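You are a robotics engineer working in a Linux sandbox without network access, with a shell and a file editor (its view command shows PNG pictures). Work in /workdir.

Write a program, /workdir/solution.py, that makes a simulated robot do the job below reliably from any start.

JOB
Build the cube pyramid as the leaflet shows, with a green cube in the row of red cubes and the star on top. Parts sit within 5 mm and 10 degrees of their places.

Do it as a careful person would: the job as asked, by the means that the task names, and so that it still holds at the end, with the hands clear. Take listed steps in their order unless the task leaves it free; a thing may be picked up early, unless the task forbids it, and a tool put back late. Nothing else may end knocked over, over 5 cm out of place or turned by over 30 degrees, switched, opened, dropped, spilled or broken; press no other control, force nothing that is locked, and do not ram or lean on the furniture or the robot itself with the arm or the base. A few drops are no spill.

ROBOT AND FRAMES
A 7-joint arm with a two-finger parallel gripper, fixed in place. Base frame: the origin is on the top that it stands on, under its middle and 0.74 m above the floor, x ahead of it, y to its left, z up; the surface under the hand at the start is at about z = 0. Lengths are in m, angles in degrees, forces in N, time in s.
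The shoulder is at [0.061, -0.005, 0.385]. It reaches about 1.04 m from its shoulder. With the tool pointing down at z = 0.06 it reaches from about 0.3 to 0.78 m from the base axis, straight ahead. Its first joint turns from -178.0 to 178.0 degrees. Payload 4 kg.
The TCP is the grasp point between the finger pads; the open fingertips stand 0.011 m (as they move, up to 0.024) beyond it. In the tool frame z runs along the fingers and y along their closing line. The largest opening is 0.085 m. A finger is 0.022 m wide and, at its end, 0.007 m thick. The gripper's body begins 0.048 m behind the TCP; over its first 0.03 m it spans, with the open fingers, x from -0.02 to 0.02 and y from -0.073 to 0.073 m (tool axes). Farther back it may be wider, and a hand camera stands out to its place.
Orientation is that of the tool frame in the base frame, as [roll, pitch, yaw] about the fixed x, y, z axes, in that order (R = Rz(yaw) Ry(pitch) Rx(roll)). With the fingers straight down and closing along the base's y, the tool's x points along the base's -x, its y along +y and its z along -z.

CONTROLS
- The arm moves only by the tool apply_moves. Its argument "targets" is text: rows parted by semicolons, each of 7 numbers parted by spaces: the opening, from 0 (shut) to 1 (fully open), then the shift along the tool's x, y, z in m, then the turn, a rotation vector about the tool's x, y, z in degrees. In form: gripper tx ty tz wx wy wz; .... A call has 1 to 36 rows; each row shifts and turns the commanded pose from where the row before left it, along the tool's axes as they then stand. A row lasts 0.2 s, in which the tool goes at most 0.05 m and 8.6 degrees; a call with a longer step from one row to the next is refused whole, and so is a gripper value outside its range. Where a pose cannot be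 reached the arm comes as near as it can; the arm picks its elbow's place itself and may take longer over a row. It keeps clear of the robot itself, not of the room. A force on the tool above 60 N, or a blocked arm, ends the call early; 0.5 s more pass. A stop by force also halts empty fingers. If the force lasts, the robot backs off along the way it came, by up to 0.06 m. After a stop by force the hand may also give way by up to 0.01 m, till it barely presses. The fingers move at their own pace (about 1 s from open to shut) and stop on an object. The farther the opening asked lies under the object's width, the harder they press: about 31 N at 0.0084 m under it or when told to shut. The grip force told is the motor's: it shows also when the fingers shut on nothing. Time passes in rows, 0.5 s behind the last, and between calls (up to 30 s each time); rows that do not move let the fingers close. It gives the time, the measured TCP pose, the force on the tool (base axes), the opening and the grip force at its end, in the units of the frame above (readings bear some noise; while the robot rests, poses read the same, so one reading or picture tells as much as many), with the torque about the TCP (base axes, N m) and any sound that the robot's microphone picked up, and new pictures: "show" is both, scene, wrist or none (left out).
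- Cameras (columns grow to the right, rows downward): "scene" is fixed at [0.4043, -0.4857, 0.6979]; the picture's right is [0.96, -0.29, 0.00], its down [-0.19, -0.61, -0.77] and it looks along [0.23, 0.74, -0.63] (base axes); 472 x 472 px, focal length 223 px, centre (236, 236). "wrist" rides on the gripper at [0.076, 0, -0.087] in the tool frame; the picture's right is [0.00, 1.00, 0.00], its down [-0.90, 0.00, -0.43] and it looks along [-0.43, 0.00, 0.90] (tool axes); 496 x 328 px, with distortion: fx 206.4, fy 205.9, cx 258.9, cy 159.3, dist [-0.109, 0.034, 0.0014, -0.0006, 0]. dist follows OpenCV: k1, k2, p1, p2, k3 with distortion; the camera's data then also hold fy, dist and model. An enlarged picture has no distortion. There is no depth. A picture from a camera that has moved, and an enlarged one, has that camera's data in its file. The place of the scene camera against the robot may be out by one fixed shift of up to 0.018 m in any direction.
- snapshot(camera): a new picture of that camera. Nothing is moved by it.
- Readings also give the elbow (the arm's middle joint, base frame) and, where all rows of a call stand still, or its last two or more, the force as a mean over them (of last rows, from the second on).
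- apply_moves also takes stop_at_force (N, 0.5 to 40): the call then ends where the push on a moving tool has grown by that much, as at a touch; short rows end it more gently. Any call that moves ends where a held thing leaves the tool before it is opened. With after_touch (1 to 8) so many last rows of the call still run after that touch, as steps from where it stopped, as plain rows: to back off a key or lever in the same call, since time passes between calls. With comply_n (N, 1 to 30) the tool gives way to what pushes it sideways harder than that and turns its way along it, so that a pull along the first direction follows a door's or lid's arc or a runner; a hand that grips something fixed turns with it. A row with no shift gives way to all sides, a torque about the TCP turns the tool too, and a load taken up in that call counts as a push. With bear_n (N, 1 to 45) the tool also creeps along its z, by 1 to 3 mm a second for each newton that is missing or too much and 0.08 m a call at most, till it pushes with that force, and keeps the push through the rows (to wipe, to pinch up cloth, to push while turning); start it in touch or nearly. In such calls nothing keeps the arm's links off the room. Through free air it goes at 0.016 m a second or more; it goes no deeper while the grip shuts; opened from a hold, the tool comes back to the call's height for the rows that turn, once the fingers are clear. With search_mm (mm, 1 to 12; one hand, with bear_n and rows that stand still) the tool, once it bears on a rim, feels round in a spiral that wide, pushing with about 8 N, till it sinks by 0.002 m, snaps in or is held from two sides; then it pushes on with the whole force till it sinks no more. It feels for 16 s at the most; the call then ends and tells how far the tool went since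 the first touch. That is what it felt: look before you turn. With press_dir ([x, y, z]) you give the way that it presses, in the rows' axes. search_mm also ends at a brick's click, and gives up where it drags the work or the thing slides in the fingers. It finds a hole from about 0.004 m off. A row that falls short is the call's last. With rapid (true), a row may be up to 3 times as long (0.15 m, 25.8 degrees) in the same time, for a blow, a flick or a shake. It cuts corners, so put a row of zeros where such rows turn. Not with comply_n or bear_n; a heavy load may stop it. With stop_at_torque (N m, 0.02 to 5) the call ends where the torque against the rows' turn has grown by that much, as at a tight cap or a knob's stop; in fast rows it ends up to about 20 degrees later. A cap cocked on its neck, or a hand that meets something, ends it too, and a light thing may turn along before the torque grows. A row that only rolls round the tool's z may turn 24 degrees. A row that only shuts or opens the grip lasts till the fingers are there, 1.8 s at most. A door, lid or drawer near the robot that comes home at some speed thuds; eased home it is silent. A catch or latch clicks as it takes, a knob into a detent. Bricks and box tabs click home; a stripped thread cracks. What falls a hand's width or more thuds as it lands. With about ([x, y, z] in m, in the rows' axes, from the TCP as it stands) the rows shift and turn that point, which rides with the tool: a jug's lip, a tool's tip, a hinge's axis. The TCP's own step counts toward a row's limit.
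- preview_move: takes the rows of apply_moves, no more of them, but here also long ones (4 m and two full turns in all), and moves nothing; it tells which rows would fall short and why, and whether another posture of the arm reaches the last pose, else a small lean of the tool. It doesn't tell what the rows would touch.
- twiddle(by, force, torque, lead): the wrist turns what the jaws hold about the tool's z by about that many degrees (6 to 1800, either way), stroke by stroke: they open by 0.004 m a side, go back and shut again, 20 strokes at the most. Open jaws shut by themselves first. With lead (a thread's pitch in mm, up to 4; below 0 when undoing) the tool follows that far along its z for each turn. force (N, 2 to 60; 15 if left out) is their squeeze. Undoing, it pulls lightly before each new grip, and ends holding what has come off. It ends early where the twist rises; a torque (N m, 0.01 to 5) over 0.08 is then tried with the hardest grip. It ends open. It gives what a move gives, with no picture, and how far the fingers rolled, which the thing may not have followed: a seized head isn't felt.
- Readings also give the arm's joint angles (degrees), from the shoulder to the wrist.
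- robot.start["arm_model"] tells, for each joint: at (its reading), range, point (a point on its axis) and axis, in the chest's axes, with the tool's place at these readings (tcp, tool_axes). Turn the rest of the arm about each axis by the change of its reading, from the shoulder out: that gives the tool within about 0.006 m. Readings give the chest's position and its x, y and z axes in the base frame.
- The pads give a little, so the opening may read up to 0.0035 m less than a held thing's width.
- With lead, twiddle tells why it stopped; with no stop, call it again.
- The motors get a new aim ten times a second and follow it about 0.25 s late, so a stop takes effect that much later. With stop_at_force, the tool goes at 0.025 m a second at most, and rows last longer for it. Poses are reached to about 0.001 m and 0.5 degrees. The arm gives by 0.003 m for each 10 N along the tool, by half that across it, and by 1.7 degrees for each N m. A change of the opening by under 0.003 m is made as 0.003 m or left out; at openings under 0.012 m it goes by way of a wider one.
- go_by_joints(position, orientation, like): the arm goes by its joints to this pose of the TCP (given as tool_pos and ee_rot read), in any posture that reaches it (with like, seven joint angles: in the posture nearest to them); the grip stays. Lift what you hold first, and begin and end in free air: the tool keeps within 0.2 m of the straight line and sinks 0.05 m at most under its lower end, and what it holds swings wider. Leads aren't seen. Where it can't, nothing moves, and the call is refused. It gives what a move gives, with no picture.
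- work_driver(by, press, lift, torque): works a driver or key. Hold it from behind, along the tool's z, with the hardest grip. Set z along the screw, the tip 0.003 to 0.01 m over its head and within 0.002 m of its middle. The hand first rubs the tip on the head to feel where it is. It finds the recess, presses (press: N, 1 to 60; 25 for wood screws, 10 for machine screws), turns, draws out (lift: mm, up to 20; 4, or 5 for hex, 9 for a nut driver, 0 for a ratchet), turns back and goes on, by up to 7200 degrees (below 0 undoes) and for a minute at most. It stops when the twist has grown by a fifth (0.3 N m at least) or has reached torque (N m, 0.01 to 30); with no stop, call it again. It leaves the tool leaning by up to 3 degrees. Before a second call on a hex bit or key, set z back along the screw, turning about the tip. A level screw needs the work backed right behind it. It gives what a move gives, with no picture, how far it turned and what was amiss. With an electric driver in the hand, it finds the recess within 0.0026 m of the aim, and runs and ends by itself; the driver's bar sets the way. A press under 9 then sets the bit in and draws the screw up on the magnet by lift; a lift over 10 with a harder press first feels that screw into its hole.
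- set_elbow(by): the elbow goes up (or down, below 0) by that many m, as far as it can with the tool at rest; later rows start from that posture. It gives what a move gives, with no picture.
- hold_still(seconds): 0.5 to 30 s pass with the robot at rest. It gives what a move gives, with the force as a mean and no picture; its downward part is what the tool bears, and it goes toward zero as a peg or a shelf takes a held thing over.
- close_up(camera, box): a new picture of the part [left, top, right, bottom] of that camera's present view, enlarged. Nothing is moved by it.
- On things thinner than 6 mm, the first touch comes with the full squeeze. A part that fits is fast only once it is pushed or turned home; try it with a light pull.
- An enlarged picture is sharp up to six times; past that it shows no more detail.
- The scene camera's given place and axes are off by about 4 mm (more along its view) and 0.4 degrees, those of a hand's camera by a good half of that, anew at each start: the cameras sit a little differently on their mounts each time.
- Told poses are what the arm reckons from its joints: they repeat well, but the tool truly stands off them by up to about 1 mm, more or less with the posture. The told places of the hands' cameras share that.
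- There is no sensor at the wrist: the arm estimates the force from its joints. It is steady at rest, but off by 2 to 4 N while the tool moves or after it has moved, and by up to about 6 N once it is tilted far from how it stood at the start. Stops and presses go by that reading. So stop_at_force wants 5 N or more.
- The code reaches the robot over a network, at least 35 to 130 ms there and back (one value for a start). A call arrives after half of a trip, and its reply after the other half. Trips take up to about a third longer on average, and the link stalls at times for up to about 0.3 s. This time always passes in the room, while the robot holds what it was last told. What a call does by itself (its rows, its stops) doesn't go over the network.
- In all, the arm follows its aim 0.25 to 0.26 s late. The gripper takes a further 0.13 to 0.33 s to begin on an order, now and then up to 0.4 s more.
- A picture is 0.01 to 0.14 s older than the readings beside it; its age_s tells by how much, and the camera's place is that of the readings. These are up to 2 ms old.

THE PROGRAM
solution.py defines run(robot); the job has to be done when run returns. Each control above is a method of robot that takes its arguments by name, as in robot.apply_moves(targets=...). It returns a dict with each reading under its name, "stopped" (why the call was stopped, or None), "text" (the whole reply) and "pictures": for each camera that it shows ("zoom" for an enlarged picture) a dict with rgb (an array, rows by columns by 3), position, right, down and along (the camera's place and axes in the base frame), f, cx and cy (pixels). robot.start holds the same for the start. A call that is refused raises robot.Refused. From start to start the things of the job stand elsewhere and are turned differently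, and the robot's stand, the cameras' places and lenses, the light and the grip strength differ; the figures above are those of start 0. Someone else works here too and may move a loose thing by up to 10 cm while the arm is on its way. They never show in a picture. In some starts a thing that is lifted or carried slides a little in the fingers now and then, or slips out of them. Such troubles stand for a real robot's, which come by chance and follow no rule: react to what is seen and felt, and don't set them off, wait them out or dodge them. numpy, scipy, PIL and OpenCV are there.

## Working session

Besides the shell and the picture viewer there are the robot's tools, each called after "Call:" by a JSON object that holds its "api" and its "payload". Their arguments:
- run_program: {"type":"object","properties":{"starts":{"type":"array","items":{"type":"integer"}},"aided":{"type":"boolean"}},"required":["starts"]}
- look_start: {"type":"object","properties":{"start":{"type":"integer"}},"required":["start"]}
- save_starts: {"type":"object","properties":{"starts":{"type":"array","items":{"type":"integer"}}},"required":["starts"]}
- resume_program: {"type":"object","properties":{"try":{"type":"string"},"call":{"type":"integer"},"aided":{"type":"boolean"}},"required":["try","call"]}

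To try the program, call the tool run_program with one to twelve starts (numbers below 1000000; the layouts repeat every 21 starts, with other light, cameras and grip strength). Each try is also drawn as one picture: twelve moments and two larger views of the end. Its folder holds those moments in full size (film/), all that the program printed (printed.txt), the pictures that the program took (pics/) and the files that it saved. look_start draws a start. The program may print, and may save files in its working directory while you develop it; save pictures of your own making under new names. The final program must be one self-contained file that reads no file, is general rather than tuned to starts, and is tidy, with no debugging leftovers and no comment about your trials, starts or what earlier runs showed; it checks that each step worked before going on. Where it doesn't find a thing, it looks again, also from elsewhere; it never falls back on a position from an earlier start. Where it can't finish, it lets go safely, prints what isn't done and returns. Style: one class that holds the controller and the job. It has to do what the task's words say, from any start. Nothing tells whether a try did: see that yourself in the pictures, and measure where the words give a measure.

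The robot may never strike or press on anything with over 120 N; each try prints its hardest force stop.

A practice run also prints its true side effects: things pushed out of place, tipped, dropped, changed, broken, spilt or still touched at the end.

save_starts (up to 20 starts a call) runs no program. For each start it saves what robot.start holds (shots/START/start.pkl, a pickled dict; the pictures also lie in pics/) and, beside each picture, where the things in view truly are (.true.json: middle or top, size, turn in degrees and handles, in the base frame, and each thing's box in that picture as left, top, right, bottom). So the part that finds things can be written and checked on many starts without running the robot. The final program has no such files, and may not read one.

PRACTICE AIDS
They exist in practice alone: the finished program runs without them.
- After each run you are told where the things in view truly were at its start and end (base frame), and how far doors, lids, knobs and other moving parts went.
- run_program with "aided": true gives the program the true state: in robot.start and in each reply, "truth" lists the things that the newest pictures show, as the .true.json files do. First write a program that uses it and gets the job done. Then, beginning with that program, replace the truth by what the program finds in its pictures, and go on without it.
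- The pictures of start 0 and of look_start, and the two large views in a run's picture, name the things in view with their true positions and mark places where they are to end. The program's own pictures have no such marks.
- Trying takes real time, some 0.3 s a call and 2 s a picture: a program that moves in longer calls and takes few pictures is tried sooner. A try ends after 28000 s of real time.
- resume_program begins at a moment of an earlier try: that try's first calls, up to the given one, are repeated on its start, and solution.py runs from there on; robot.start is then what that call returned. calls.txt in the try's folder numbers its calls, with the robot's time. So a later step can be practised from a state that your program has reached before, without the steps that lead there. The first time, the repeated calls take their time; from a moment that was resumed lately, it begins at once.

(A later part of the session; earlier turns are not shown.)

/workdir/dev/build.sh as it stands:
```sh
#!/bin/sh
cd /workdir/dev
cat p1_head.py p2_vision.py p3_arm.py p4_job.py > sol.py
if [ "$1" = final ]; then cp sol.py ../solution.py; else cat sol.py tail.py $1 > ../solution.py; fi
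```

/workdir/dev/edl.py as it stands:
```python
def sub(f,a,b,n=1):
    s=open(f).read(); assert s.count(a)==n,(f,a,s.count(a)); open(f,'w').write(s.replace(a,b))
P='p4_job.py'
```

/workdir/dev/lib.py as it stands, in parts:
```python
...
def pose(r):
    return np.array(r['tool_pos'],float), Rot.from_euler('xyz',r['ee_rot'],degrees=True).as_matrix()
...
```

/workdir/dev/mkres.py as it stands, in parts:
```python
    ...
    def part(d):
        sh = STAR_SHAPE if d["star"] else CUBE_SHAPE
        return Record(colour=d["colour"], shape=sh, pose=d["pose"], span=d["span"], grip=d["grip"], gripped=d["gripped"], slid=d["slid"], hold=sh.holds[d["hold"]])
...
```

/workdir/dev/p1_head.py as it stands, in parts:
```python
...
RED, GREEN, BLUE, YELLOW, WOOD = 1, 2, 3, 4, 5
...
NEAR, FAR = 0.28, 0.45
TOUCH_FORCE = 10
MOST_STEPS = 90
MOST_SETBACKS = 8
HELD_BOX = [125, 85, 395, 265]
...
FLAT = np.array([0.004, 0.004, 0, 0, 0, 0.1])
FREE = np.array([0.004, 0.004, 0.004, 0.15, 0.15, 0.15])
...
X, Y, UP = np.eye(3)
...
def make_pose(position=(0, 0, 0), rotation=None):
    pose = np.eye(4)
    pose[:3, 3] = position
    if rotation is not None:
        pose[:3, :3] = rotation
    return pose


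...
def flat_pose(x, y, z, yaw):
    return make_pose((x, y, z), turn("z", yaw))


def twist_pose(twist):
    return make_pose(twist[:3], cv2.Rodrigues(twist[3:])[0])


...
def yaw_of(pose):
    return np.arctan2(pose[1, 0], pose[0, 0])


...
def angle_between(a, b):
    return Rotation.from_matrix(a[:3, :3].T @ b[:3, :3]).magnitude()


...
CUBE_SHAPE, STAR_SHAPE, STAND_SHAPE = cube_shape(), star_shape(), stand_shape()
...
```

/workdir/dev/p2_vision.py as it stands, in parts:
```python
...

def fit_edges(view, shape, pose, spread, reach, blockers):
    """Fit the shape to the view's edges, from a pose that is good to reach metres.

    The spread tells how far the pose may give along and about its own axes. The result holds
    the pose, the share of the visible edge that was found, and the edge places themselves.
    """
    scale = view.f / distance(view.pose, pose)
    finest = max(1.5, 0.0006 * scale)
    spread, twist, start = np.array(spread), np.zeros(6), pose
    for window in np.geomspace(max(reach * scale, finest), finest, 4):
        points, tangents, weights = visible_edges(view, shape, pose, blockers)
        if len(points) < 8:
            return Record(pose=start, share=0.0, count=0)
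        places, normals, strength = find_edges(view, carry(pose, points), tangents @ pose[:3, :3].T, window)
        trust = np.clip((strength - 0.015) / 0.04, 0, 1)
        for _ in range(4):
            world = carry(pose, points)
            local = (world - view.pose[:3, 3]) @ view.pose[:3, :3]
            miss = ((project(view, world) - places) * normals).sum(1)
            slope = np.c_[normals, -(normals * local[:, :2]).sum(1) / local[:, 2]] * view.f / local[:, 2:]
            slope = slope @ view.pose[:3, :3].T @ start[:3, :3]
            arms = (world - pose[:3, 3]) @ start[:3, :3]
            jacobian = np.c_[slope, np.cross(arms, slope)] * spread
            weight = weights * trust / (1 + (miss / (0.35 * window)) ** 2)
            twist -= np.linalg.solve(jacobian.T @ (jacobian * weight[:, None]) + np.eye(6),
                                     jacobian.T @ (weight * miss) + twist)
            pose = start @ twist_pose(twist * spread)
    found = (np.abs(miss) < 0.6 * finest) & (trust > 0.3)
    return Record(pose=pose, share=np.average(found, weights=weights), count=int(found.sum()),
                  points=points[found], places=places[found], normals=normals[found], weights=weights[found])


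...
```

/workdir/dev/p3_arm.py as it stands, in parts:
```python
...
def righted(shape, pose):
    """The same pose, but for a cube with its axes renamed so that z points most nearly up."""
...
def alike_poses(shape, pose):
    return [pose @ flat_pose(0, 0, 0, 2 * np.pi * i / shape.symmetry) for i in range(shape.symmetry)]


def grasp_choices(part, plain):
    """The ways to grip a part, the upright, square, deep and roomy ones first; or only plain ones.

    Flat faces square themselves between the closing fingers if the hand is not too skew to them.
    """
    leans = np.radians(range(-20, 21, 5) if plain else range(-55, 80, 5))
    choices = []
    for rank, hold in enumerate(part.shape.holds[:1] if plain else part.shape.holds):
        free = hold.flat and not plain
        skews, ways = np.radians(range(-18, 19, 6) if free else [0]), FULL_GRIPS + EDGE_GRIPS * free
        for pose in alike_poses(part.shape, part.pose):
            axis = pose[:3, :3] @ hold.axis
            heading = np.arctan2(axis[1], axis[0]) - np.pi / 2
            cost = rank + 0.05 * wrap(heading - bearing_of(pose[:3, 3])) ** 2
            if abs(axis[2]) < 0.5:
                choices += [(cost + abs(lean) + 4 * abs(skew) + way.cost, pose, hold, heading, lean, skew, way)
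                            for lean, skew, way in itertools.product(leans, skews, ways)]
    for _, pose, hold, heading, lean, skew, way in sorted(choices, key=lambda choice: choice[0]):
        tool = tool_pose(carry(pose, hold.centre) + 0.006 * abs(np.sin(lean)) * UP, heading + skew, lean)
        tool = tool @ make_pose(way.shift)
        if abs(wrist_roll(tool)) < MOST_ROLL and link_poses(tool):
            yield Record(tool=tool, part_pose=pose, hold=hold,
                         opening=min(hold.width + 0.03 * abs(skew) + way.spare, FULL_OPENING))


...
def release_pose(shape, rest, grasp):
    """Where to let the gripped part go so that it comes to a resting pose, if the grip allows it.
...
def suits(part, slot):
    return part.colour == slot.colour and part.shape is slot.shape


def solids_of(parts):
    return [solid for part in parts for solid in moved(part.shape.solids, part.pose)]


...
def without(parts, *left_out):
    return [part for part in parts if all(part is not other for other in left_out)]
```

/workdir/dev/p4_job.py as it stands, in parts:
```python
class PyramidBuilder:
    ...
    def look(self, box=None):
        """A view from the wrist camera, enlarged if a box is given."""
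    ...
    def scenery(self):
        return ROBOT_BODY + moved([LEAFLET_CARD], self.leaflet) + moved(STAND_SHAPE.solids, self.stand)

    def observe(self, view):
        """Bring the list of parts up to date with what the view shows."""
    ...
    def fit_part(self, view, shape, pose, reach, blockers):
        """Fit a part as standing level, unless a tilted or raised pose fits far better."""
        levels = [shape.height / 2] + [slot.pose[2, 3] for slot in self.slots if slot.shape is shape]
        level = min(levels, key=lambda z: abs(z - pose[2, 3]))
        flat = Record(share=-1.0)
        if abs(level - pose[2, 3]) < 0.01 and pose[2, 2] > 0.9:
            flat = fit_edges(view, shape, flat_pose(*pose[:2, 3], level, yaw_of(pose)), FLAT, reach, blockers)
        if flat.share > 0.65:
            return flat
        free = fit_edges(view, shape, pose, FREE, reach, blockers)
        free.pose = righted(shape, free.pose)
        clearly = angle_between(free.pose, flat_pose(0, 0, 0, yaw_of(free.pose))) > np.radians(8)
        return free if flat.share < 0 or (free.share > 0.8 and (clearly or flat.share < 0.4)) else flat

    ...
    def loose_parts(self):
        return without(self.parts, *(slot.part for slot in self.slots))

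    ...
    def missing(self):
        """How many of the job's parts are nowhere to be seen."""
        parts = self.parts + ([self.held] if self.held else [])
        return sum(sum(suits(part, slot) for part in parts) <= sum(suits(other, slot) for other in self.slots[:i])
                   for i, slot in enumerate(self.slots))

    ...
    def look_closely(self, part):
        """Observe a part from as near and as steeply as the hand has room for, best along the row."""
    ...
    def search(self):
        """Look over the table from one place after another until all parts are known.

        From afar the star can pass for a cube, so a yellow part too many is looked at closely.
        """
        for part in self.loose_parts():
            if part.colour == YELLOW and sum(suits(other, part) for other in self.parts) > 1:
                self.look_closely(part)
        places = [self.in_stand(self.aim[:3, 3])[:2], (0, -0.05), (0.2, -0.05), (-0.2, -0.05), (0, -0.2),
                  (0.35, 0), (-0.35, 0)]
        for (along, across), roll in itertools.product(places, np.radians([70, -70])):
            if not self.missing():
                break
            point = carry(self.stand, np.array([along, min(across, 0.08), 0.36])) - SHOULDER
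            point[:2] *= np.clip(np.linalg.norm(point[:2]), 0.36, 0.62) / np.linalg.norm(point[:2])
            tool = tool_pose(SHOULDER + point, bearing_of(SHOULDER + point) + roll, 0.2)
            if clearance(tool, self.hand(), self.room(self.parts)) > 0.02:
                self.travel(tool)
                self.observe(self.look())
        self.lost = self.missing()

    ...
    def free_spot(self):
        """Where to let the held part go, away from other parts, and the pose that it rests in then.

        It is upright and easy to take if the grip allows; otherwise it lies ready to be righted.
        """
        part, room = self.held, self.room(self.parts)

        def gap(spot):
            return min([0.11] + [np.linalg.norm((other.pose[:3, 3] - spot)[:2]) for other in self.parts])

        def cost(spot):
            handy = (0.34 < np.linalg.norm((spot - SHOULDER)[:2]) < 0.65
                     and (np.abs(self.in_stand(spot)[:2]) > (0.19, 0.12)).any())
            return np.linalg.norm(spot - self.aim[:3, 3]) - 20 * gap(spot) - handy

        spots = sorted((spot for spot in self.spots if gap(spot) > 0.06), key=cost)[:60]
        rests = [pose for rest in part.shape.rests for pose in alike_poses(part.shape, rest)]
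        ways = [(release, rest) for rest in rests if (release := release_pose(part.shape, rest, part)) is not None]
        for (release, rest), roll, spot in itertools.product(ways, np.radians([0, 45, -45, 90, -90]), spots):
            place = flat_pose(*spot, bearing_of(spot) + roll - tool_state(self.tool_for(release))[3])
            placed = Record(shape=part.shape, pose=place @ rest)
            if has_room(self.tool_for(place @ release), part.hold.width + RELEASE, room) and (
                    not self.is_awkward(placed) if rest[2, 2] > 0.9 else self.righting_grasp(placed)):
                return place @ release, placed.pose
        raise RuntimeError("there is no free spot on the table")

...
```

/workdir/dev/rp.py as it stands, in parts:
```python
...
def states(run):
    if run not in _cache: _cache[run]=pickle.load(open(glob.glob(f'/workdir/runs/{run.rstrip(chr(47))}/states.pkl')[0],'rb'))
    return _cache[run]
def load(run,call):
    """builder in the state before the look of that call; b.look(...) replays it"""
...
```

```bash
cd /workdir/dev; cat > ed8.py <<'E'
from edl import *
V='p2_vision.py'
sub(V,'''def fit_edges(view, shape, pose, spread, reach, blockers):
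    """Fit the shape to the view's edges, from a pose that is good to reach metres.

    The spread tells how far the pose may give along and about its own axes. The result holds
    the pose, the share of the visible edge that was found, and the edge places themselves.
    """''','''def fit_edges(view, shape, pose, spread, reach, blockers, axes=np.eye(3)):
    """Fit the shape to the view's edges, from a pose that is good to reach metres.

    The spread tells how far the pose may give along and about the axes, which are the shape's own
    unless given. The result holds the pose, the share of the visible edge that was found, and the
    edge places themselves.
    """''')
sub(V,"spread, twist, start = np.array(spread), np.zeros(6), pose","spread, twist, start = block_diag(axes, axes) * spread, np.zeros(6), pose")
sub(V,"np.cross(arms, slope)] * spread","np.cross(arms, slope)] @ spread")
sub(V,"twist_pose(twist * spread)","twist_pose(spread @ twist)")
sub(P,'''        """Fit a part as standing level, unless a tilted or raised pose fits far better."""
        levels = [shape.height / 2] + [slot.pose[2, 3] for slot in self.slots if slot.shape is shape]
        level = min(levels, key=lambda z: abs(z - pose[2, 3]))
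        flat = Record(share=-1.0)
        if abs(level - pose[2, 3]) < 0.01 and pose[2, 2] > 0.9:
            flat = fit_edges(view, shape, flat_pose(*pose[:2, 3], level, yaw_of(pose)), FLAT, reach, blockers)
        if flat.share > 0.65:
            return flat
        free = fit_edges(view, shape, pose, FREE, reach, blockers)
        free.pose = righted(shape, free.pose)
        clearly = angle_between(free.pose, flat_pose(0, 0, 0, yaw_of(free.pose))) > np.radians(8)
''','''        """Fit a part as resting on the table or in a row, unless a tilted or raised pose fits far better."""
        rests = resting_poses(shape) + [make_pose(slot.pose[2, 3] * UP) for slot in self.slots if slot.shape is shape]
        rest = min(rests, key=lambda rest: np.linalg.norm(rest[2] - pose[2]))
        flat = Record(share=-1.0)
        if abs(rest[2, 3] - pose[2, 3]) < 0.01 and rest[2, :3] @ pose[2, :3] > 0.9:
            level = flat_pose(*pose[:2, 3], 0, yaw_of(pose @ np.linalg.inv(rest))) @ rest
            flat = fit_edges(view, shape, level, FLAT, reach, blockers, rest[:3, :3].T)
        if flat.share > 0.65:
            return flat
        free = fit_edges(view, shape, pose, FREE, reach, blockers)
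        free.pose = righted(shape, free.pose)
        clearly = rest[2, :3] @ free.pose[2, :3] < np.cos(np.radians(8))
''')
sub('p3_arm.py','''def grasp_choices(part, plain):''','''def resting_poses(shape):
    return [pose for rest in shape.rests for pose in alike_poses(shape, rest)]


def grasp_choices(part, plain):''')
sub(P,'''        rests = [pose for rest in part.shape.rests for pose in alike_poses(part.shape, rest)]
        ways = [(release, rest) for rest in rests if (release := release_pose(part.shape, rest, part)) is not None]
''','''        ways = [(release, rest) for rest in resting_poses(part.shape)
                if (release := release_pose(part.shape, rest, part)) is not None]
''')
sub(P,'''        for part in self.loose_parts():
            if part.colour == YELLOW and sum(suits(other, part) for other in self.parts) > 1:
                self.look_closely(part)
        places''','''        places''')
sub(P,'''            if not self.missing():
                break
            point''','''            for part in self.loose_parts():
                if part.colour == YELLOW and part.span > NEAR and sum(suits(other, part) for other in self.parts) > 1:
                    self.look_closely(part)
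            if not self.missing():
                break
            point''')
sub('p1_head.py','''MOST_STEPS = 90
MOST_SETBACKS = 8''','''MOST_STEPS = 110
MOST_SETBACKS = 12''')
E
python3 ed8.py; ./build.sh; cat > t47.py <<'E'
from rp import *
print([ (r[2,3]*1e3).round(1) for r in STAR_SHAPE.rests])
for run,calls in (('024_start13',(357,364,365,368,375,382,383,390)),('021_start3',(9,15,22,25,31,37,43,56,65,78,81,94,97)),('022_start12',(407,413,426,429)),('020_start3',(360,363,366))):
    have=[s['call'] for s in states(run)]
    for c in calls:
        if c not in have: print('no',c); continue
        b=load(run,c); v=b.look(); b.observe(v)
        print(run,c,[((p.pose[:3,3]*1e3).round(1).tolist(),round(np.degrees(np.arccos(p.pose[2,2])),1),round(np.degrees(yaw_of(p.pose)),1),round(b.fit_part(v,p.shape,p.pose,.002,b.scenery()+solids_of(without(b.parts,p))).share,2)) for p in b.parts if p.shape is STAR_SHAPE])
E
python3 t47.py | sed 's/np.float64//g'
```

```text
[(31.5), (15.3), (25.5)]
024_start13 357 [([345.1, 294.6, 15.3], (106.6), (141.0), (0.91))]
024_start13 364 [([345.2, 295.0, 15.3], (106.6), (140.6), (0.77))]
024_start13 365 []
024_start13 368 [([343.3, 289.2, 31.5], (0.0), (58.4), (0.56))]
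024_start13 375 [([345.1, 294.5, 15.3], (106.6), (140.8), (0.79))]
024_start13 382 [([344.9, 294.7, 15.3], (106.6), (140.6), (0.71))]
024_start13 383 [([344.6, 294.6, 15.3], (106.6), (140.7), (0.51))]
024_start13 390 [([344.1, 332.2, 15.3], (106.6), (161.5), (0.68))]
021_start3 9 [([467.7, 202.8, 15.3], (106.6), (119.9), (0.49))]
021_start3 15 [([469.8, 203.8, 15.3], (106.6), (118.5), (0.57))]
021_start3 22 [([505.1, 196.3, 15.3], (106.6), (105.0), (0.5))]
021_start3 25 [([506.3, 196.8, 15.3], (106.6), (104.4), (0.67))]
021_start3 31 [([508.2, 194.8, 15.3], (106.6), (111.4), (0.69))]
021_start3 37 [([508.2, 194.9, 15.3], (106.6), (111.4), (0.66))]
021_start3 43 [([502.6, 199.8, 15.3], (106.6), (122.6), (0.71))]
021_start3 56 [([527.5, 218.6, 15.3], (106.6), (133.0), (0.6))]
021_start3 65 [([519.9, 220.3, 15.3], (106.6), (145.4), (0.67))]
021_start3 78 [([520.3, 172.2, 15.3], (106.6), (145.2), (0.71))]
021_start3 81 [([519.8, 172.1, 15.3], (106.6), (144.4), (0.62))]
021_start3 94 [([509.5, 125.2, 15.3], (106.6), (105.8), (0.68))]
021_start3 97 [([509.4, 125.3, 15.3], (106.6), (106.0), (0.72))]
022_start12 407 [([470.5, 406.5, 15.3], (106.6), (5.3), (0.75))]
022_start12 413 [([470.1, 407.0, 15.3], (106.6), (4.3), (0.76))]
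022_start12 426 [([659.7, 225.7, 15.3], (106.6), (-68.7), (0.65))]
022_start12 429 [([660.0, 225.7, 15.3], (106.6), (110.4), (0.77))]
020_start3 360 [([462.3, 196.7, 31.5], (0.0), (42.1), (0.53))]
020_start3 363 [([467.9, 203.3, 15.3], (106.6), (119.8), (0.48))]
020_start3 366 [([468.0, 203.4, 15.3], (106.6), (120.2), (0.46))]
```

```bash
cd /workdir; ls; ls dev; wc -l dev/p*.py solution.py; cat dev/build.sh
```

```text
dev
pics
runs
shots
solution.py
start0
a.png
b.png
ba.py
ba2.py
ba3.py
ba4.py
ba5.py
build.sh
c1.py
chaos.py
col.py
dev
dist.py
ed1.py
ed2.py
ed3.py
ed4.py
ed5.py
ed6.py
ed7.py
ed8.py
edl.py
exp1.py
leaf.npy
leafT.npy
lib.py
m_scene_0.png
m_scene_12.png
m_scene_18.png
m_scene_6.png
m_wrist_0.png
m_wrist_18.png
m_wrist_9.png
meas.py
mkres.py
mont.py
o4.txt
o41.txt
old
p1_head.py
p2_vision.py
p3_arm.py
p4_job.py
probe.py
resume.py
rp.py
runs
sheet.py
shots
sol.py
summ.sh
t1.py
t10.py
t11.py
t12.py
t2.py
t20.py
t21.py
t22.py
t23.py
t24.py
t25.py
t26.py
t27.py
t28.py
t3.py
t30.py
t31.py
t32.py
t33.py
t34.py
t35.py
t36.py
t4.py
t40.pkl
t40.py
t41.py
t42.py
t43.py
t44.py
t45.py
t46.py
t47.py
t5.py
t6.py
t7.py
t8.py
t9.py
tail.py
vw.py
x0.npy
   446 dev/p1_head.py
   202 dev/p2_vision.py
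   210 dev/p3_arm.py
   754 dev/p4_job.py
    27 dev/probe.py
  1698 solution.py
  3337 total
#!/bin/sh
cd /workdir/dev
cat p1_head.py p2_vision.py p3_arm.py p4_job.py > sol.py
if [ "$1" = final ]; then cp sol.py ../solution.py; else cat sol.py tail.py $1 > ../solution.py; fi
```

```bash
cd /workdir; cat dev/p1_head.py; cat dev/p2_vision.py
```

```text
"""Build the leaflet's cube pyramid on its stand and put the star on top.

Every part is found by its colour, fitted as a 3D model to the edges in the wrist camera's
pictures, gripped where the hand has room, measured again in the fingers and set down against
the stand as the same picture shows it. Poses are 4x4 matrices; lengths are in metres.
"""
import functools
import itertools
from types import SimpleNamespace as Record

import cv2
import numpy as np
from scipy.linalg import block_diag
from scipy.ndimage import map_coordinates
from scipy.spatial import ConvexHull
from scipy.spatial.transform import Rotation

RED, GREEN, BLUE, YELLOW, WOOD = 1, 2, 3, 4, 5
COLOUR_NAMES = {RED: "red", GREEN: "green", BLUE: "blue", YELLOW: "yellow"}

# The leaflet's rows, from the bottom up and from left to right as seen from the front.
ROWS = [
    [RED, RED, GREEN, RED, RED],
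    [GREEN, YELLOW, GREEN, GREEN],
    [GREEN, GREEN, BLUE],
    [RED, GREEN],
    [GREEN],
]

# Coloured spots of the leaflet's print: colour, way right of its middle, way up from its foot.
LEAFLET_PRINT = [
    (RED, 0.078, 0.201), (RED, 0.021, 0.207), (RED, -0.03, 0.227), (RED, -0.074, 0.232),
    (RED, -0.064, 0.139), (RED, 0.026, 0.044), (RED, 0.175, 0.044), (GREEN, 0.052, 0.044),
    (GREEN, -0.097, 0.048), (GREEN, 0.049, 0.226), (GREEN, 0.05, 0.14), (GREEN, -0.041, 0.138),
    (GREEN, 0.158, 0.044), (GREEN, 0.163, 0.233), (BLUE, 0.142, 0.045), (BLUE, -0.14, 0.169),
    (YELLOW, 0.101, 0.044), (YELLOW, 0.15, 0.136),
]
LEAFLET_LEAN = np.radians(30)

CUBE = 0.036
CUBE_ROUND = 0.0015
PITCH = 0.0375
TRAY_OUTER = (0.0978, 0.0239)
TRAY_INNER = (0.0929, 0.0189)
TRAY_FLOOR = 0.036
TRAY_RIM = 0.0425
STAR_BASE = 0.0436
STAR_BASE_HEIGHT = 0.012
STAR_SOCKET = 0.008
STAR_HEIGHT = 0.063
STAR_RADIUS = 0.028
STAR_THICKNESS = 0.0124

SHOULDER = np.array([0.06, 0.0, 0.385])
UPPER_ARM, FOREARM, HAND_LENGTH = 0.4208, 0.314, 0.3095
MOST_ROLL = np.radians(140)
FULL_OPENING = 0.0853
RELEASE = 0.014
LIFT = 0.078
SHOVE = 0.05
NEAR, FAR = 0.28, 0.45
TOUCH_FORCE = 10
MOST_STEPS = 110
MOST_SETBACKS = 12
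HELD_BOX = [125, 85, 395, 265]
AHEAD_BOX = [94, 0, 424, 220]
PART_BOX = [193, 100, 325, 188]

# Ways to grip: the TCP's shift from the part's middle along the tool's axes, and the spare opening.
FULL_GRIPS = [Record(shift=(0, 0, -0.015), spare=0.02, cost=0.0), Record(shift=(0, 0, -0.015), spare=0.01, cost=0.2)]
EDGE_GRIPS = [Record(shift=(x, 0, -0.024), spare=0.01, cost=1.2) for x in (-0.006, 0.006)]

# Where a close fit is tried, jam after jam: ahead of the hand and to its left, in mm. The rounded
# edge of the star's base makes it look a little farther from the camera than it is.
GAP_NUDGES = [(0, 0), (1, 0), (-1, 0), (2, 0), (-2, 0)]
TRAY_NUDGES = [(0, 0), (0, 0.7), (0, -0.7), (0, 1.4), (0, -1.4), (1.5, 0), (-1.5, 0)]
SOCKET_NUDGES = [(-0.6, 0), (0.1, 0), (-1.3, 0), (-0.6, 0.6), (-0.6, -0.6), (0.8, 0), (-2, 0),
                 (0.1, 0.6), (-1.3, -0.6), (0.1, -0.6), (-1.3, 0.6), (-0.6, 1.2), (-0.6, -1.2),
                 (1.5, 0), (0.8, 0.6), (0.8, -0.6)]

# How far a pose may be off, along and about its own axes.
FLAT = np.array([0.004, 0.004, 0, 0, 0, 0.1])
FREE = np.array([0.004, 0.004, 0.004, 0.15, 0.15, 0.15])
MOUNT_ERROR = np.array([0.0025, 0.0025, 0.0035, 0.004, 0.004, 0.004])
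READING_ERROR = np.array([0.0001, 0.0001, 0.0006, 0.001, 0.001, 0.0006])
POSTURE_ERROR = np.array([0.0003, 0.0003, 0, 0, 0, 0.001])

X, Y, UP = np.eye(3)


# Geometry

def make_pose(position=(0, 0, 0), rotation=None):
    pose = np.eye(4)
    pose[:3, 3] = position
    if rotation is not None:
        pose[:3, :3] = rotation
    return pose


def turn(axis, angle):
    return cv2.Rodrigues(np.eye(3)["xyz".index(axis)] * float(angle))[0]


def flat_pose(x, y, z, yaw):
    return make_pose((x, y, z), turn("z", yaw))


def twist_pose(twist):
    return make_pose(twist[:3], cv2.Rodrigues(twist[3:])[0])


def tool_pose(position, heading, lean=0.0):
    """The tool with its camera side toward the heading and its fingers leaning that way."""
    return make_pose(position, turn("z", heading) @ np.diag([1.0, -1, -1]) @ turn("y", lean))


def tool_state(pose):
    """A tool pose as x, y, z, heading and lean."""
    return np.array([*pose[:3, 3], np.arctan2(pose[0, 1], -pose[1, 1]),
                     np.arctan2(pose[2, 0], -pose[2, 2])])


def shifted(pose, shift):
    return make_pose(pose[:3, 3] + shift, pose[:3, :3])


def blend(start, end, share):
    """The pose that share of the way from one pose to another."""
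    rotation = Rotation.from_matrix(start[:3, :3].T @ end[:3, :3]).as_rotvec()
    return make_pose(start[:3, 3] + share * (end[:3, 3] - start[:3, 3]),
                     (Rotation.from_matrix(start[:3, :3]) * Rotation.from_rotvec(share * rotation)).as_matrix())


def carry(pose, points):
    return points @ pose[:3, :3].T + pose[:3, 3]


def yaw_of(pose):
    return np.arctan2(pose[1, 0], pose[0, 0])


def bearing_of(point):
    return np.arctan2(point[1] - SHOULDER[1], point[0] - SHOULDER[0])


def wrap(angle, period=2 * np.pi):
    return (angle + period / 2) % period - period / 2


def angle_between(a, b):
    return Rotation.from_matrix(a[:3, :3].T @ b[:3, :3]).magnitude()


def distance(a, b):
    return np.linalg.norm(a[:3, 3] - b[:3, 3])


def convex(points):
    """A convex solid: its corners and the outward planes of its faces."""
    points = np.asarray(points, float)
    return Record(corners=points, planes=np.unique(ConvexHull(points).equations.round(6), axis=0))


def block(xs, ys, zs):
    return convex(list(itertools.product(xs, ys, zs)))


def moved(solids, pose):
    result = []
    for solid in solids:
        normals = solid.planes[:, :3] @ pose[:3, :3].T
        planes = np.c_[normals, solid.planes[:, 3] - normals @ pose[:3, 3]]
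        result.append(Record(corners=carry(pose, solid.corners), planes=planes))
    return result


def packed(solids):
    """The solids as two arrays, each solid filled up to twelve corners and eight planes."""
    corners = np.array([np.resize(solid.corners, (12, 3)) for solid in solids])
    return Record(corners=np.dstack([corners, np.ones(corners.shape[:2])]),
                  planes=np.array([np.resize(solid.planes, (8, 4)) for solid in solids]))


def separation(pack, pose, other):
    """A lower bound of the gap between the pack at the pose and the other; below 0 if they meet."""
    def beyond(planes, corners):
        heights = corners.swapaxes(0, 1).reshape(-1, 4) @ planes.swapaxes(0, 1).reshape(-1, 4).T
        return heights.reshape(12, len(corners), 8, len(planes)).min(0).max(1)

    return np.maximum(beyond(other.planes, pack.corners @ pose.T),
                      beyond(pack.planes @ np.linalg.inv(pose), other.corners).T).min()


def hidden(points, eye, solids, margin=0.0):
    """Which points have one of the solids, grown by the margin, between them and the eye."""
    result = np.zeros(len(points), bool)
    for solid in solids:
        height = points @ solid.planes[:, :3].T + solid.planes[:, 3] - margin
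        rise = (eye - points) @ solid.planes[:, :3].T
        crossing = -height / np.where(np.abs(rise) < 1e-12, 1e-12, rise)
        enter = np.where(rise < -1e-12, crossing, 0).max(1)
        leave = np.where(rise >= -1e-12, crossing, 1).min(1)
        result |= np.maximum(enter, 0) < np.minimum(leave, 1)
    return result


def ring_edges(corners):
    return list(zip(corners, np.roll(corners, -1, axis=0)))


def rectangle(half_x, half_y, z):
    return np.array([(-half_x, -half_y, z), (half_x, -half_y, z),
                     (half_x, half_y, z), (-half_x, half_y, z)])


def prism_edges(bottom, top):
    return ring_edges(bottom) + ring_edges(top) + list(zip(bottom, top))


def make_shape(solids, edges, **details):
    """A model made of convex solids, with points strewn along its edges and through its core."""
    points, tangents = [], []
    for start, end in edges:
        length = np.linalg.norm(end - start)
        for share in np.linspace(0.14, 0.86, max(2, round(length / 0.004))):
            points.append(start + share * (end - start))
            tangents.append((end - start) / length)
    core = [0.375 * (a + b) + 0.25 * solid.corners.mean(0) for solid in solids
            for a, b in itertools.combinations_with_replacement(solid.corners, 2)]
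    return Record(solids=solids, corners=np.vstack([solid.corners for solid in solids]),
                  points=np.array(points), tangents=np.array(tangents), core=np.array(core), **details)


def cube_shape():
    half = CUBE / 2
    edges = prism_edges(rectangle(half, half, -half), rectangle(half, half, half))
    return make_shape([block(*[(-half, half)] * 3)], edges, height=CUBE, symmetry=4,
                      rests=[make_pose(half * UP)],
                      holds=[Record(centre=np.zeros(3), axis=Y, width=CUBE, flat=True)])


def star_shape():
    """The topper about its middle, with the star's faces across y."""
    half, foot = STAR_BASE / 2, -STAR_HEIGHT / 2
    bottom, top = rectangle(half, half, foot), rectangle(half, half, foot + STAR_BASE_HEIGHT)
    hub = np.array([0, 0, STAR_HEIGHT / 2 - STAR_RADIUS])
    angles = np.arange(10) * np.pi / 5
    radii = STAR_RADIUS * np.tile([1.0, 0.45], 5)
    outline = hub + np.c_[np.sin(angles), np.zeros(10), np.cos(angles)] * radii[:, None]
    across = np.array([0, STAR_THICKNESS / 2, 0])
    solids = [convex([*bottom, *top])]
    for tip in range(0, 10, 2):
        kite = np.array([hub, outline[tip - 1], outline[tip], outline[tip + 1]])
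        solids.append(convex([*(kite - across), *(kite + across)]))
    edges = prism_edges(bottom, top) + prism_edges(outline - across, outline + across)
    corners = np.vstack([solid.corners for solid in solids])
    rests = [make_pose(-foot * UP)]
    for lying in (turn("x", np.radians(106.6)), turn("y", np.radians(83))):
        rests.append(make_pose(-(corners @ lying[2]).min() * UP, lying))
    holds = [Record(centre=hub, axis=Y, width=STAR_THICKNESS, flat=True),
             Record(centre=outline[2] * UP, axis=X, width=2 * outline[2, 0], flat=False)]
    return make_shape(solids, edges, height=STAR_HEIGHT, symmetry=2, rests=rests, holds=holds)


def stand_shape():
    """The stand on the table: x runs along the row, and the front faces -y."""
    (long, wide), (inner_long, inner_wide) = TRAY_OUTER, TRAY_INNER
    solids = [block((-long, long), (-wide, wide), (0.031, TRAY_RIM)),
              block((-0.072, 0.072), (-0.04, 0.04), (0.0, 0.007)),
              block((-0.032, 0.032), (-0.018, 0.018), (0.007, 0.031))]
    edges = (ring_edges(rectangle(long, wide, TRAY_RIM))
             + ring_edges(rectangle(inner_long, inner_wide, TRAY_RIM)))
    return make_shape(solids, edges)


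def finger_reach(opening):
    """How far the fingertips stand beyond the TCP; they swing on links as the hand opens."""
    link = 0.0572
    return 0.0243 - link + np.sqrt(link ** 2 - (opening / 2 - 0.005) ** 2)


def finger_solids(opening):
    """The fingers, their links and the palm, in the tool frame."""
    gap, tip = opening / 2, finger_reach(opening)
    pad = [(gap, tip), (gap + 0.0075, tip), (gap + 0.0145, tip - 0.006),
           (gap + 0.0145, tip - 0.04), (gap, tip - 0.04)]
    links = [(gap, tip - 0.038), (gap + 0.0145, tip - 0.038), (gap + 0.031, tip - 0.044),
             (0.063 + 0.26 * gap, -0.082), (0.066, -0.095), (0.006, -0.08)]
    solids = [block((-0.02, 0.02), (-0.03, 0.03), (-0.105, -0.048))]
    for side in (-1, 1):
        for outline, half in ((pad, 0.011), (links, 0.02)):
            solids.append(convex([(x, side * y, z) for x in (-half, half) for y, z in outline]))
    return solids


def hand_solids(opening):
    """The fingers with the gripper's body, the wrist and the cameras, in the tool frame."""
    return finger_solids(opening) + [
        block((-0.042, 0.042), (-0.042, 0.042), (-0.26, -0.095)),
        block((-0.05, 0.05), (-0.06, 0.06), (-0.36, -0.26)),
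        block((0.03, 0.1), (-0.015, 0.015), (-0.127, -0.08)),
        block((-0.056, -0.03), (-0.021, 0.021), (-0.123, -0.082)),
        block((0.03, 0.081), (-0.048, 0.048), (-0.17, -0.136))]


@functools.cache
def hand_pack(opening):
    return packed(hand_solids(opening))


CUBE_SHAPE, STAR_SHAPE, STAND_SHAPE = cube_shape(), star_shape(), stand_shape()
ARM_LINKS = [packed([block((0.15, UPPER_ARM + 0.04), (-0.05, 0.05), (-0.045, 0.045))]),
             packed([block((-FOREARM, 0.0), (-0.05, 0.05), (-0.045, 0.045))])]
ROBOT_BODY = [block((-0.11, 0.11), (-0.11, 0.11), (0.0, 0.07)),
              block((-0.115, 0.125), (-0.145, 0.225), (0.065, 0.105)),
              block((0.0, 0.12), (-0.06, 0.06), (0.1, 0.4)),
              block((-0.09, -0.02), (0.13, 0.2), (0.1, 0.8)),
              block((-0.08, 0.04), (0.07, 0.26), (0.78, 0.9))]
ROBOT_PACK = packed(ROBOT_BODY)
TABLE = block((-2, 2), (-2, 2), (-0.1, 0.0))
LEAFLET_CARD = convex([(x, y, z) for x in (-0.215, 0.215)
                       for y, z in ((-0.005, 0.0), (0.148, 0.265), (0.2, 0.0))])
LEAFLET_ROOM = [convex([(x, y, z) for x in (-0.222, 0.222)
                        for y, z in ((-0.018, 0.0), (0.142, 0.277), (0.21, 0.277), (0.21, 0.0))]),
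                block((-2, 2), (0.2, 1), (0, 2))]


# Pictures

def white_balanced(rgb):
    """The picture scaled so that the commonest bright tint, the table's, is white."""
    image = rgb.astype(np.float32)
    pixels = image[::4, ::4].reshape(-1, 3) + 1
    pixels = pixels[pixels.mean(1) >= np.percentile(pixels.mean(1), 45)]
    tints = pixels / pixels.mean(1, keepdims=True)
    near = np.linalg.norm(tints - 1, axis=1) < 0.26
    if near.sum() < 50:
        return image / 200
    for radius in (0.1, 0.05, 0.03):
        offsets = np.linalg.norm(tints - np.median(tints[near], axis=0), axis=1)
        near = offsets <= max(radius, np.percentile(offsets, 1))
    return image / np.median(pixels[near], axis=0)


def colour_labels(image):
    hue, saturation, value = cv2.split(cv2.cvtColor(image, cv2.COLOR_RGB2HSV))
    labels = np.zeros(hue.shape, np.uint8)
    labels[(saturation > 0.22) & ((hue > 320) | (hue < 8))] = RED
    labels[(saturation > 0.22) & (hue > 125) & (hue < 180)] = GREEN
    labels[(saturation > 0.36) & (hue > 200) & (hue < 245)] = BLUE
    labels[(saturation > 0.22) & (hue > 18) & (hue < 42)] = WOOD
    labels[(saturation > np.where(hue > 42, 0.33, 0.55)) & (hue > 39) & (hue < 65)] = YELLOW
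    labels[value < 0.16] = 0
    return labels


def camera_pose(picture):
    axes = np.array([picture["right"], picture["down"], picture["along"]]).T
    return make_pose(picture["position"], Rotation.from_matrix(axes).as_matrix())


def make_view(picture):
    """A picture without distortion, with its colour labels and its camera's pose."""
    image = white_balanced(picture["rgb"])
    centre = np.array([picture["cx"], picture["cy"]]) - 0.5
    valid = np.ones(image.shape[:2], np.uint8)
    if picture.get("dist") is not None:
        lens = np.array([[picture["f"], 0, centre[0]], [0, picture["fy"], centre[1]], [0, 0, 1]])
        border = np.array([image.shape[1], image.shape[0]]) // 20
        centre = centre + border
        ideal = np.array([[picture["f"], 0, centre[0]], [0, picture["f"], centre[1]], [0, 0, 1]])
        size = (int(image.shape[1] + 2 * border[0]), int(image.shape[0] + 2 * border[1]))
        maps = cv2.initUndistortRectifyMap(lens, np.array(picture["dist"], float), None, ideal,
                                           size, cv2.CV_32FC1)
        image = cv2.remap(image, *maps, cv2.INTER_LINEAR, borderMode=cv2.BORDER_REPLICATE)
        valid = cv2.remap(valid, *maps, cv2.INTER_NEAREST)
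    image = cv2.GaussianBlur(image, (0, 0), 0.7)
    return Record(image=image, labels=colour_labels(image) * valid, valid=valid > 0,
                  pose=camera_pose(picture), f=picture["f"], centre=centre, hand=[])


def project(view, points):
    local = (points - view.pose[:3, 3]) @ view.pose[:3, :3]
    return local[..., :2] / np.maximum(local[..., 2:], 1e-3) * view.f + view.centre


def pixel_rays(view, pixels):
    flat = (np.atleast_2d(pixels) - view.centre) / view.f
    return np.c_[flat, np.ones(len(flat))] @ view.pose[:3, :3].T


def on_level(view, pixels, z):
    """Where the pixels' rays meet the level z."""
    rays, eye = pixel_rays(view, pixels), view.pose[:3, 3]
    return eye + rays * ((z - eye[2]) / np.minimum(rays[:, 2], -1e-6))[:, None]


def values_at(array, pixels):
    """The array's values at the pixels, and zero outside it."""
    cols, rows = np.moveaxis(np.round(np.clip(pixels, -1, 1e4)).astype(int), -1, 0)
    inside = (cols >= 0) & (rows >= 0) & (cols < array.shape[1]) & (rows < array.shape[0])
    return np.where(inside, array[rows * inside, cols * inside], array.dtype.type(0))


def silhouette(view, corner_sets):
    mask = np.zeros(view.labels.shape, np.uint8)
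    for corners in corner_sets:
        pixels = np.clip(project(view, corners), -2e4, 2e4)
        hull = cv2.convexHull(np.round(pixels * 8).astype(np.int32))
        cv2.fillConvexPoly(mask, hull, 1, shift=3)
    return mask > 0


def outline_of(view, shape, pose):
    return silhouette(view, [carry(pose, solid.corners) for solid in shape.solids])


def blobs(mask, least):
    """The mask's connected patches of at least that many pixels, the largest first."""
    count, index, stats, _ = cv2.connectedComponentsWithStats(mask.astype(np.uint8), None, 4)
    areas = stats[:, cv2.CC_STAT_AREA]
    return [index == i for i in np.argsort(-areas) if i > 0 and areas[i] >= least]


def middle_of(mask):
    moments = cv2.moments(mask.astype(np.uint8), True)
    return np.array([moments["m10"], moments["m01"]]) / max(moments["m00"], 1)


def match_outline(view, shape, blob, known, rests, yaws):
    """The pose, among turns of the resting poses, whose outline covers the blob best."""
    best = (0.0, None)
    middle = middle_of(blob)
    for rest, yaw in itertools.product(rests, yaws):
        level = max(rest[2, 3], CUBE / 2)
        aim = on_level(view, middle, level)[0]
        pose = flat_pose(aim[0], aim[1], 0, yaw) @ rest
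        outline = outline_of(view, shape, pose) & known
        if outline.any():
            pose = shifted(pose, aim - on_level(view, middle_of(outline), level)[0])
            outline = outline_of(view, shape, pose) & known
            share = np.count_nonzero(outline & blob) / np.count_nonzero(outline | blob)
            if share > best[0]:
                best = (share, pose)
    return best


def edge_points(shape, eye):
    """The shape's edge points as seen from an eye in its frame, and how much each tells.

    A cube's edges are rounded: its outline lies where the line of sight grazes the round, and
    where an edge between two faces shows depends on the light.
    """
    if shape is not CUBE_SHAPE:
        return shape.points, np.ones(len(shape.points))
    outward = np.sign(shape.points) * (np.abs(shape.tangents) < 0.5) / np.sqrt(2)
    grazing = np.cross(shape.tangents, shape.points - eye)
    grazing /= np.linalg.norm(grazing, axis=1, keepdims=True)
    agree = (grazing * outward).sum(1, keepdims=True)
    on_outline = agree ** 2 > 0.45
    normals = np.where(on_outline, grazing * np.sign(agree), outward)
    return shape.points + CUBE_ROUND * (normals - np.sqrt(2) * outward), np.where(on_outline[:, 0], 1, 0.1)


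def visible_edges(view, shape, pose, blockers):
    """The edge points that the view shows apart from their neighbours, with tangents and weights."""
    eye = view.pose[:3, 3]
    own, weights = edge_points(shape, carry(np.linalg.inv(pose), eye))
    points = carry(pose, own)
    pixels = project(view, points)
    seen = np.ones(len(points), bool)
    for step in ((4, 4), (-4, 4), (4, -4), (-4, -4)):
        seen &= values_at(view.valid, pixels + step)
    index = np.flatnonzero(seen)
    index = index[~hidden(points[index], eye, moved(shape.solids, pose), -0.0007)]
    index = index[~hidden(points[index], eye, blockers + view.hand, 0.0015)]
    along = project(view, points[index] + shape.tangents[index] @ pose[:3, :3].T * 1e-3) - pixels[index]
    length = np.linalg.norm(along, axis=1, keepdims=True) + 1e-9
    along /= length
    apart = pixels[index][None] - pixels[index][:, None]
    lengthwise = np.abs((apart * along[:, None]).sum(2))
    crosswise = np.abs(apart[..., 0] * along[:, None, 1] - apart[..., 1] * along[:, None, 0])
    depth = np.linalg.norm(points[index] - eye, axis=1)
    crowded = ((crosswise < 3) & (lengthwise < 3 * length + 1) & (np.abs(along @ along.T) > 0.9)
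               & (depth[:, None] - depth[None] > 0.008)).any(1)
    index = index[~crowded & (length[:, 0] > 0.3e-3 * view.f / depth)]
    return own[index], shape.tangents[index], weights[index]


def find_edges(view, points, tangents, reach):
    """The picture's edges within reach pixels across the model's: places, normals, strengths."""
    pixels = project(view, points)
    along = project(view, points + tangents * 1e-3) - pixels
    along /= np.linalg.norm(along, axis=1, keepdims=True) + 1e-9
    normals = np.c_[-along[:, 1], along[:, 0]]
    steps = np.arange(-np.ceil(2 * reach) - 2, np.ceil(2 * reach) + 3) / 2
    grid = (pixels[:, None, None] + steps[:, None, None] * normals[:, None, None]
            + np.array([-1.5, 0, 1.5])[:, None] * along[:, None, None])
    profile = np.stack([map_coordinates(channel, [grid[..., 1], grid[..., 0]], order=1, mode="nearest")
                        for channel in np.moveaxis(view.image, 2, 0)], -1).mean(2)
    slope = np.linalg.norm(profile[:, 2:] - profile[:, :-2], axis=2)
    before, at, after = slope[:, :-2], slope[:, 1:-1], slope[:, 2:]
    peaks = np.where((at >= before) & (at >= after), at, 0)
    best = (peaks / (1 + (steps[2:-2] / reach) ** 2)).argmax(1)
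    pick = (np.arange(len(points)), best)
    bend = np.minimum(before[pick] - 2 * at[pick] + after[pick], -1e-6)
    offsets = steps[2:-2][best] + np.clip(0.25 * (before[pick] - after[pick]) / bend, -0.5, 0.5)
    return pixels + offsets[:, None] * normals, normals, peaks[pick]


def fit_edges(view, shape, pose, spread, reach, blockers, axes=np.eye(3)):
    """Fit the shape to the view's edges, from a pose that is good to reach metres.

    The spread tells how far the pose may give along and about the axes, which are the shape's own
    unless given. The result holds the pose, the share of the visible edge that was found, and the
    edge places themselves.
    """
    scale = view.f / distance(view.pose, pose)
    finest = max(1.5, 0.0006 * scale)
    spread, twist, start = block_diag(axes, axes) * spread, np.zeros(6), pose
    for window in np.geomspace(max(reach * scale, finest), finest, 4):
        points, tangents, weights = visible_edges(view, shape, pose, blockers)
        if len(points) < 8:
            return Record(pose=start, share=0.0, count=0)
        places, normals, strength = find_edges(view, carry(pose, points), tangents @ pose[:3, :3].T, window)
        trust = np.clip((strength - 0.015) / 0.04, 0, 1)
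        for _ in range(4):
            world = carry(pose, points)
            local = (world - view.pose[:3, 3]) @ view.pose[:3, :3]
            miss = ((project(view, world) - places) * normals).sum(1)
            slope = np.c_[normals, -(normals * local[:, :2]).sum(1) / local[:, 2]] * view.f / local[:, 2:]
            slope = slope @ view.pose[:3, :3].T @ start[:3, :3]
            arms = (world - pose[:3, 3]) @ start[:3, :3]
            jacobian = np.c_[slope, np.cross(arms, slope)] @ spread
            weight = weights * trust / (1 + (miss / (0.35 * window)) ** 2)
            twist -= np.linalg.solve(jacobian.T @ (jacobian * weight[:, None]) + np.eye(6),
                                     jacobian.T @ (weight * miss) + twist)
            pose = start @ twist_pose(spread @ twist)
    found = (np.abs(miss) < 0.6 * finest) & (trust > 0.3)
    return Record(pose=pose, share=np.average(found, weights=weights), count=int(found.sum()),
                  points=points[found], places=places[found], normals=normals[found], weights=weights[found])


def best_fit(view, shape, poses, spread, reach, blockers):
    """The best of the fits from several poses, or the first one that leaves no doubt."""
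    fits = []
    for pose in poses:
        fits.append(fit_edges(view, shape, pose, spread, reach, blockers))
        if fits[-1].share > 0.85:
            break
    return max(fits, key=lambda fit: fit.share)


def open_area(view, blockers):
    """The pixels that neither the hand nor any of the blockers covers."""
    eye, along = view.pose[:3, 3], view.pose[:3, 2]
    ahead = [solid.corners for solid in blockers + view.hand if ((solid.corners - eye) @ along).max() > 0.02]
    covered = cv2.dilate(silhouette(view, ahead).astype(np.uint8), np.ones((5, 5), np.uint8))
    return view.valid & (covered == 0)


def colour_cover(view, shape, pose, colour, blockers):
    """How much of the shape is in sight, and how much of that has the colour."""
    points = carry(pose, shape.core)
    pixels = project(view, points)
    seen = values_at(view.valid, pixels) & ~hidden(points, view.pose[:3, 3], blockers + view.hand, 0.002)
    return seen.mean(), np.count_nonzero(values_at(view.labels, pixels[seen]) == colour) / max(seen.sum(), 1)


def split_in_two(mask):
    """A mask's halves along its longest axis."""
    rows, cols = np.nonzero(mask)
    offsets = np.c_[cols, rows] - middle_of(mask)
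    first = offsets @ np.linalg.eigh(offsets.T @ offsets)[1][:, 1] > 0
    half = np.zeros_like(mask)
    half[rows[first], cols[first]] = True
    return half, mask & ~half


def fit_leaflet(views, stand):
    """The foot of the leaflet that stands beside the stand, and the share of its print seen."""
    colours, xs, ups = np.array(LEAFLET_PRINT).T
    marks = np.c_[xs, ups * np.sin(LEAFLET_LEAN), ups * np.cos(LEAFLET_LEAN)]
    misses = [{colour: cv2.distanceTransform((view.labels != colour).astype(np.uint8), cv2.DIST_L2, 3)
               for colour in COLOUR_NAMES} for view in views]

    def scores(feet):
        cos, sin = np.cos(feet[:, 2:]), np.sin(feet[:, 2:])
        points = np.stack([feet[:, :1] + cos * marks[:, 0] - sin * marks[:, 1],
                           feet[:, 1:2] + sin * marks[:, 0] + cos * marks[:, 1],
                           0 * cos + marks[:, 2]], -1)
        hits = []
        for view, miss in zip(views, misses):
            pixels = project(view, points)
            hits.append([values_at(view.valid, pixels[:, i])
                         / (1 + (values_at(miss[colour], pixels[:, i]) / 3) ** 2)
                         for i, colour in enumerate(colours)])
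        return np.mean(hits, axis=(0, 1)), np.max(hits, axis=0).mean(0)

    feet = np.array([(*carry(stand, np.array([x, side * y, 0]))[:2], yaw_of(stand) + (side < 0) * np.pi + yaw)
                     for side in (1, -1) for x in np.arange(-0.2, 0.201, 0.01)
                     for y in np.arange(0.1, 0.401, 0.01) for yaw in np.arange(-0.3, 0.31, 0.06)])
    best = feet[scores(feet)[0].argmax()]
    feet = best + np.array(list(itertools.product(np.linspace(-1, 1, 11), repeat=3))) * (0.012, 0.012, 0.06)
    score, seen = scores(feet)
    x, y, yaw = feet[score >= 0.99 * score.max()].mean(0)
    return flat_pose(x, y, 0, yaw), seen[score.argmax()]


def spot_stand(view):
    """How well the most stand-like wooden patch within reach matches, and the stand's pose."""
    known = open_area(view, []) & ~np.isin(view.labels, list(COLOUR_NAMES))
    matches = [(0.0, None)]
    for blob in blobs((view.labels == WOOD) & known, 60)[:8]:
        if 0.2 < np.linalg.norm((on_level(view, middle_of(blob), 0.03)[0] - SHOULDER)[:2]) < 0.8:
            matches.append(match_outline(view, STAND_SHAPE, blob, known, [np.eye(4)],
                                         np.radians(np.arange(0, 180, 3))))
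    return max(matches, key=lambda match: match[0])


def fit_stand(view, stand):
    """Fit the tray's rim. Its edges lie close together, so the wood's ends decide between fits."""
    def merit(fit):
        ends = np.array([rectangle(TRAY_OUTER[0] + step, 0.01, TRAY_RIM) for step in (-0.0025, 0.0025)])
        inside, outside = values_at(view.labels, project(view, carry(fit.pose, ends))) == WOOD
        return fit.share + 0.2 * np.mean(inside & ~outside)

    for axis in (Y, X, Y, X):
        starts = [stand @ make_pose(0.003 * step * axis) for step in range(-8, 9)]
        fit = max((fit_edges(view, STAND_SHAPE, start, (0.003, 0.003, 0.002, 0.002, 0.002, 0.03), 0.003, [])
                   for start in starts), key=merit)
        stand = flat_pose(*fit.pose[:2, 3], 0, yaw_of(fit.pose))
    return fit


def edge_misses(view, fit, pose):
    """How far a fit's points, put at the pose, lie from the edges found, in standard errors."""
    pixels = ((project(view, carry(pose, fit.points)) - fit.places) * fit.normals).sum(1)
    return pixels * np.sqrt(fit.weights) * distance(view.pose, pose) / view.f / 0.0006


def kalman_step(misses, covariance):
    """The likeliest values that bring misses(values) to zero, and their new covariance."""
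    zero = np.zeros(len(covariance))
    slope = np.array([misses(zero + 1e-5 * step) - misses(zero) for step in np.eye(len(zero))]).T / 1e-5
    gain = np.linalg.solve(slope @ covariance @ slope.T + np.eye(len(slope)), slope @ covariance).T
    return -gain @ misses(zero), covariance - gain @ slope @ covariance
```

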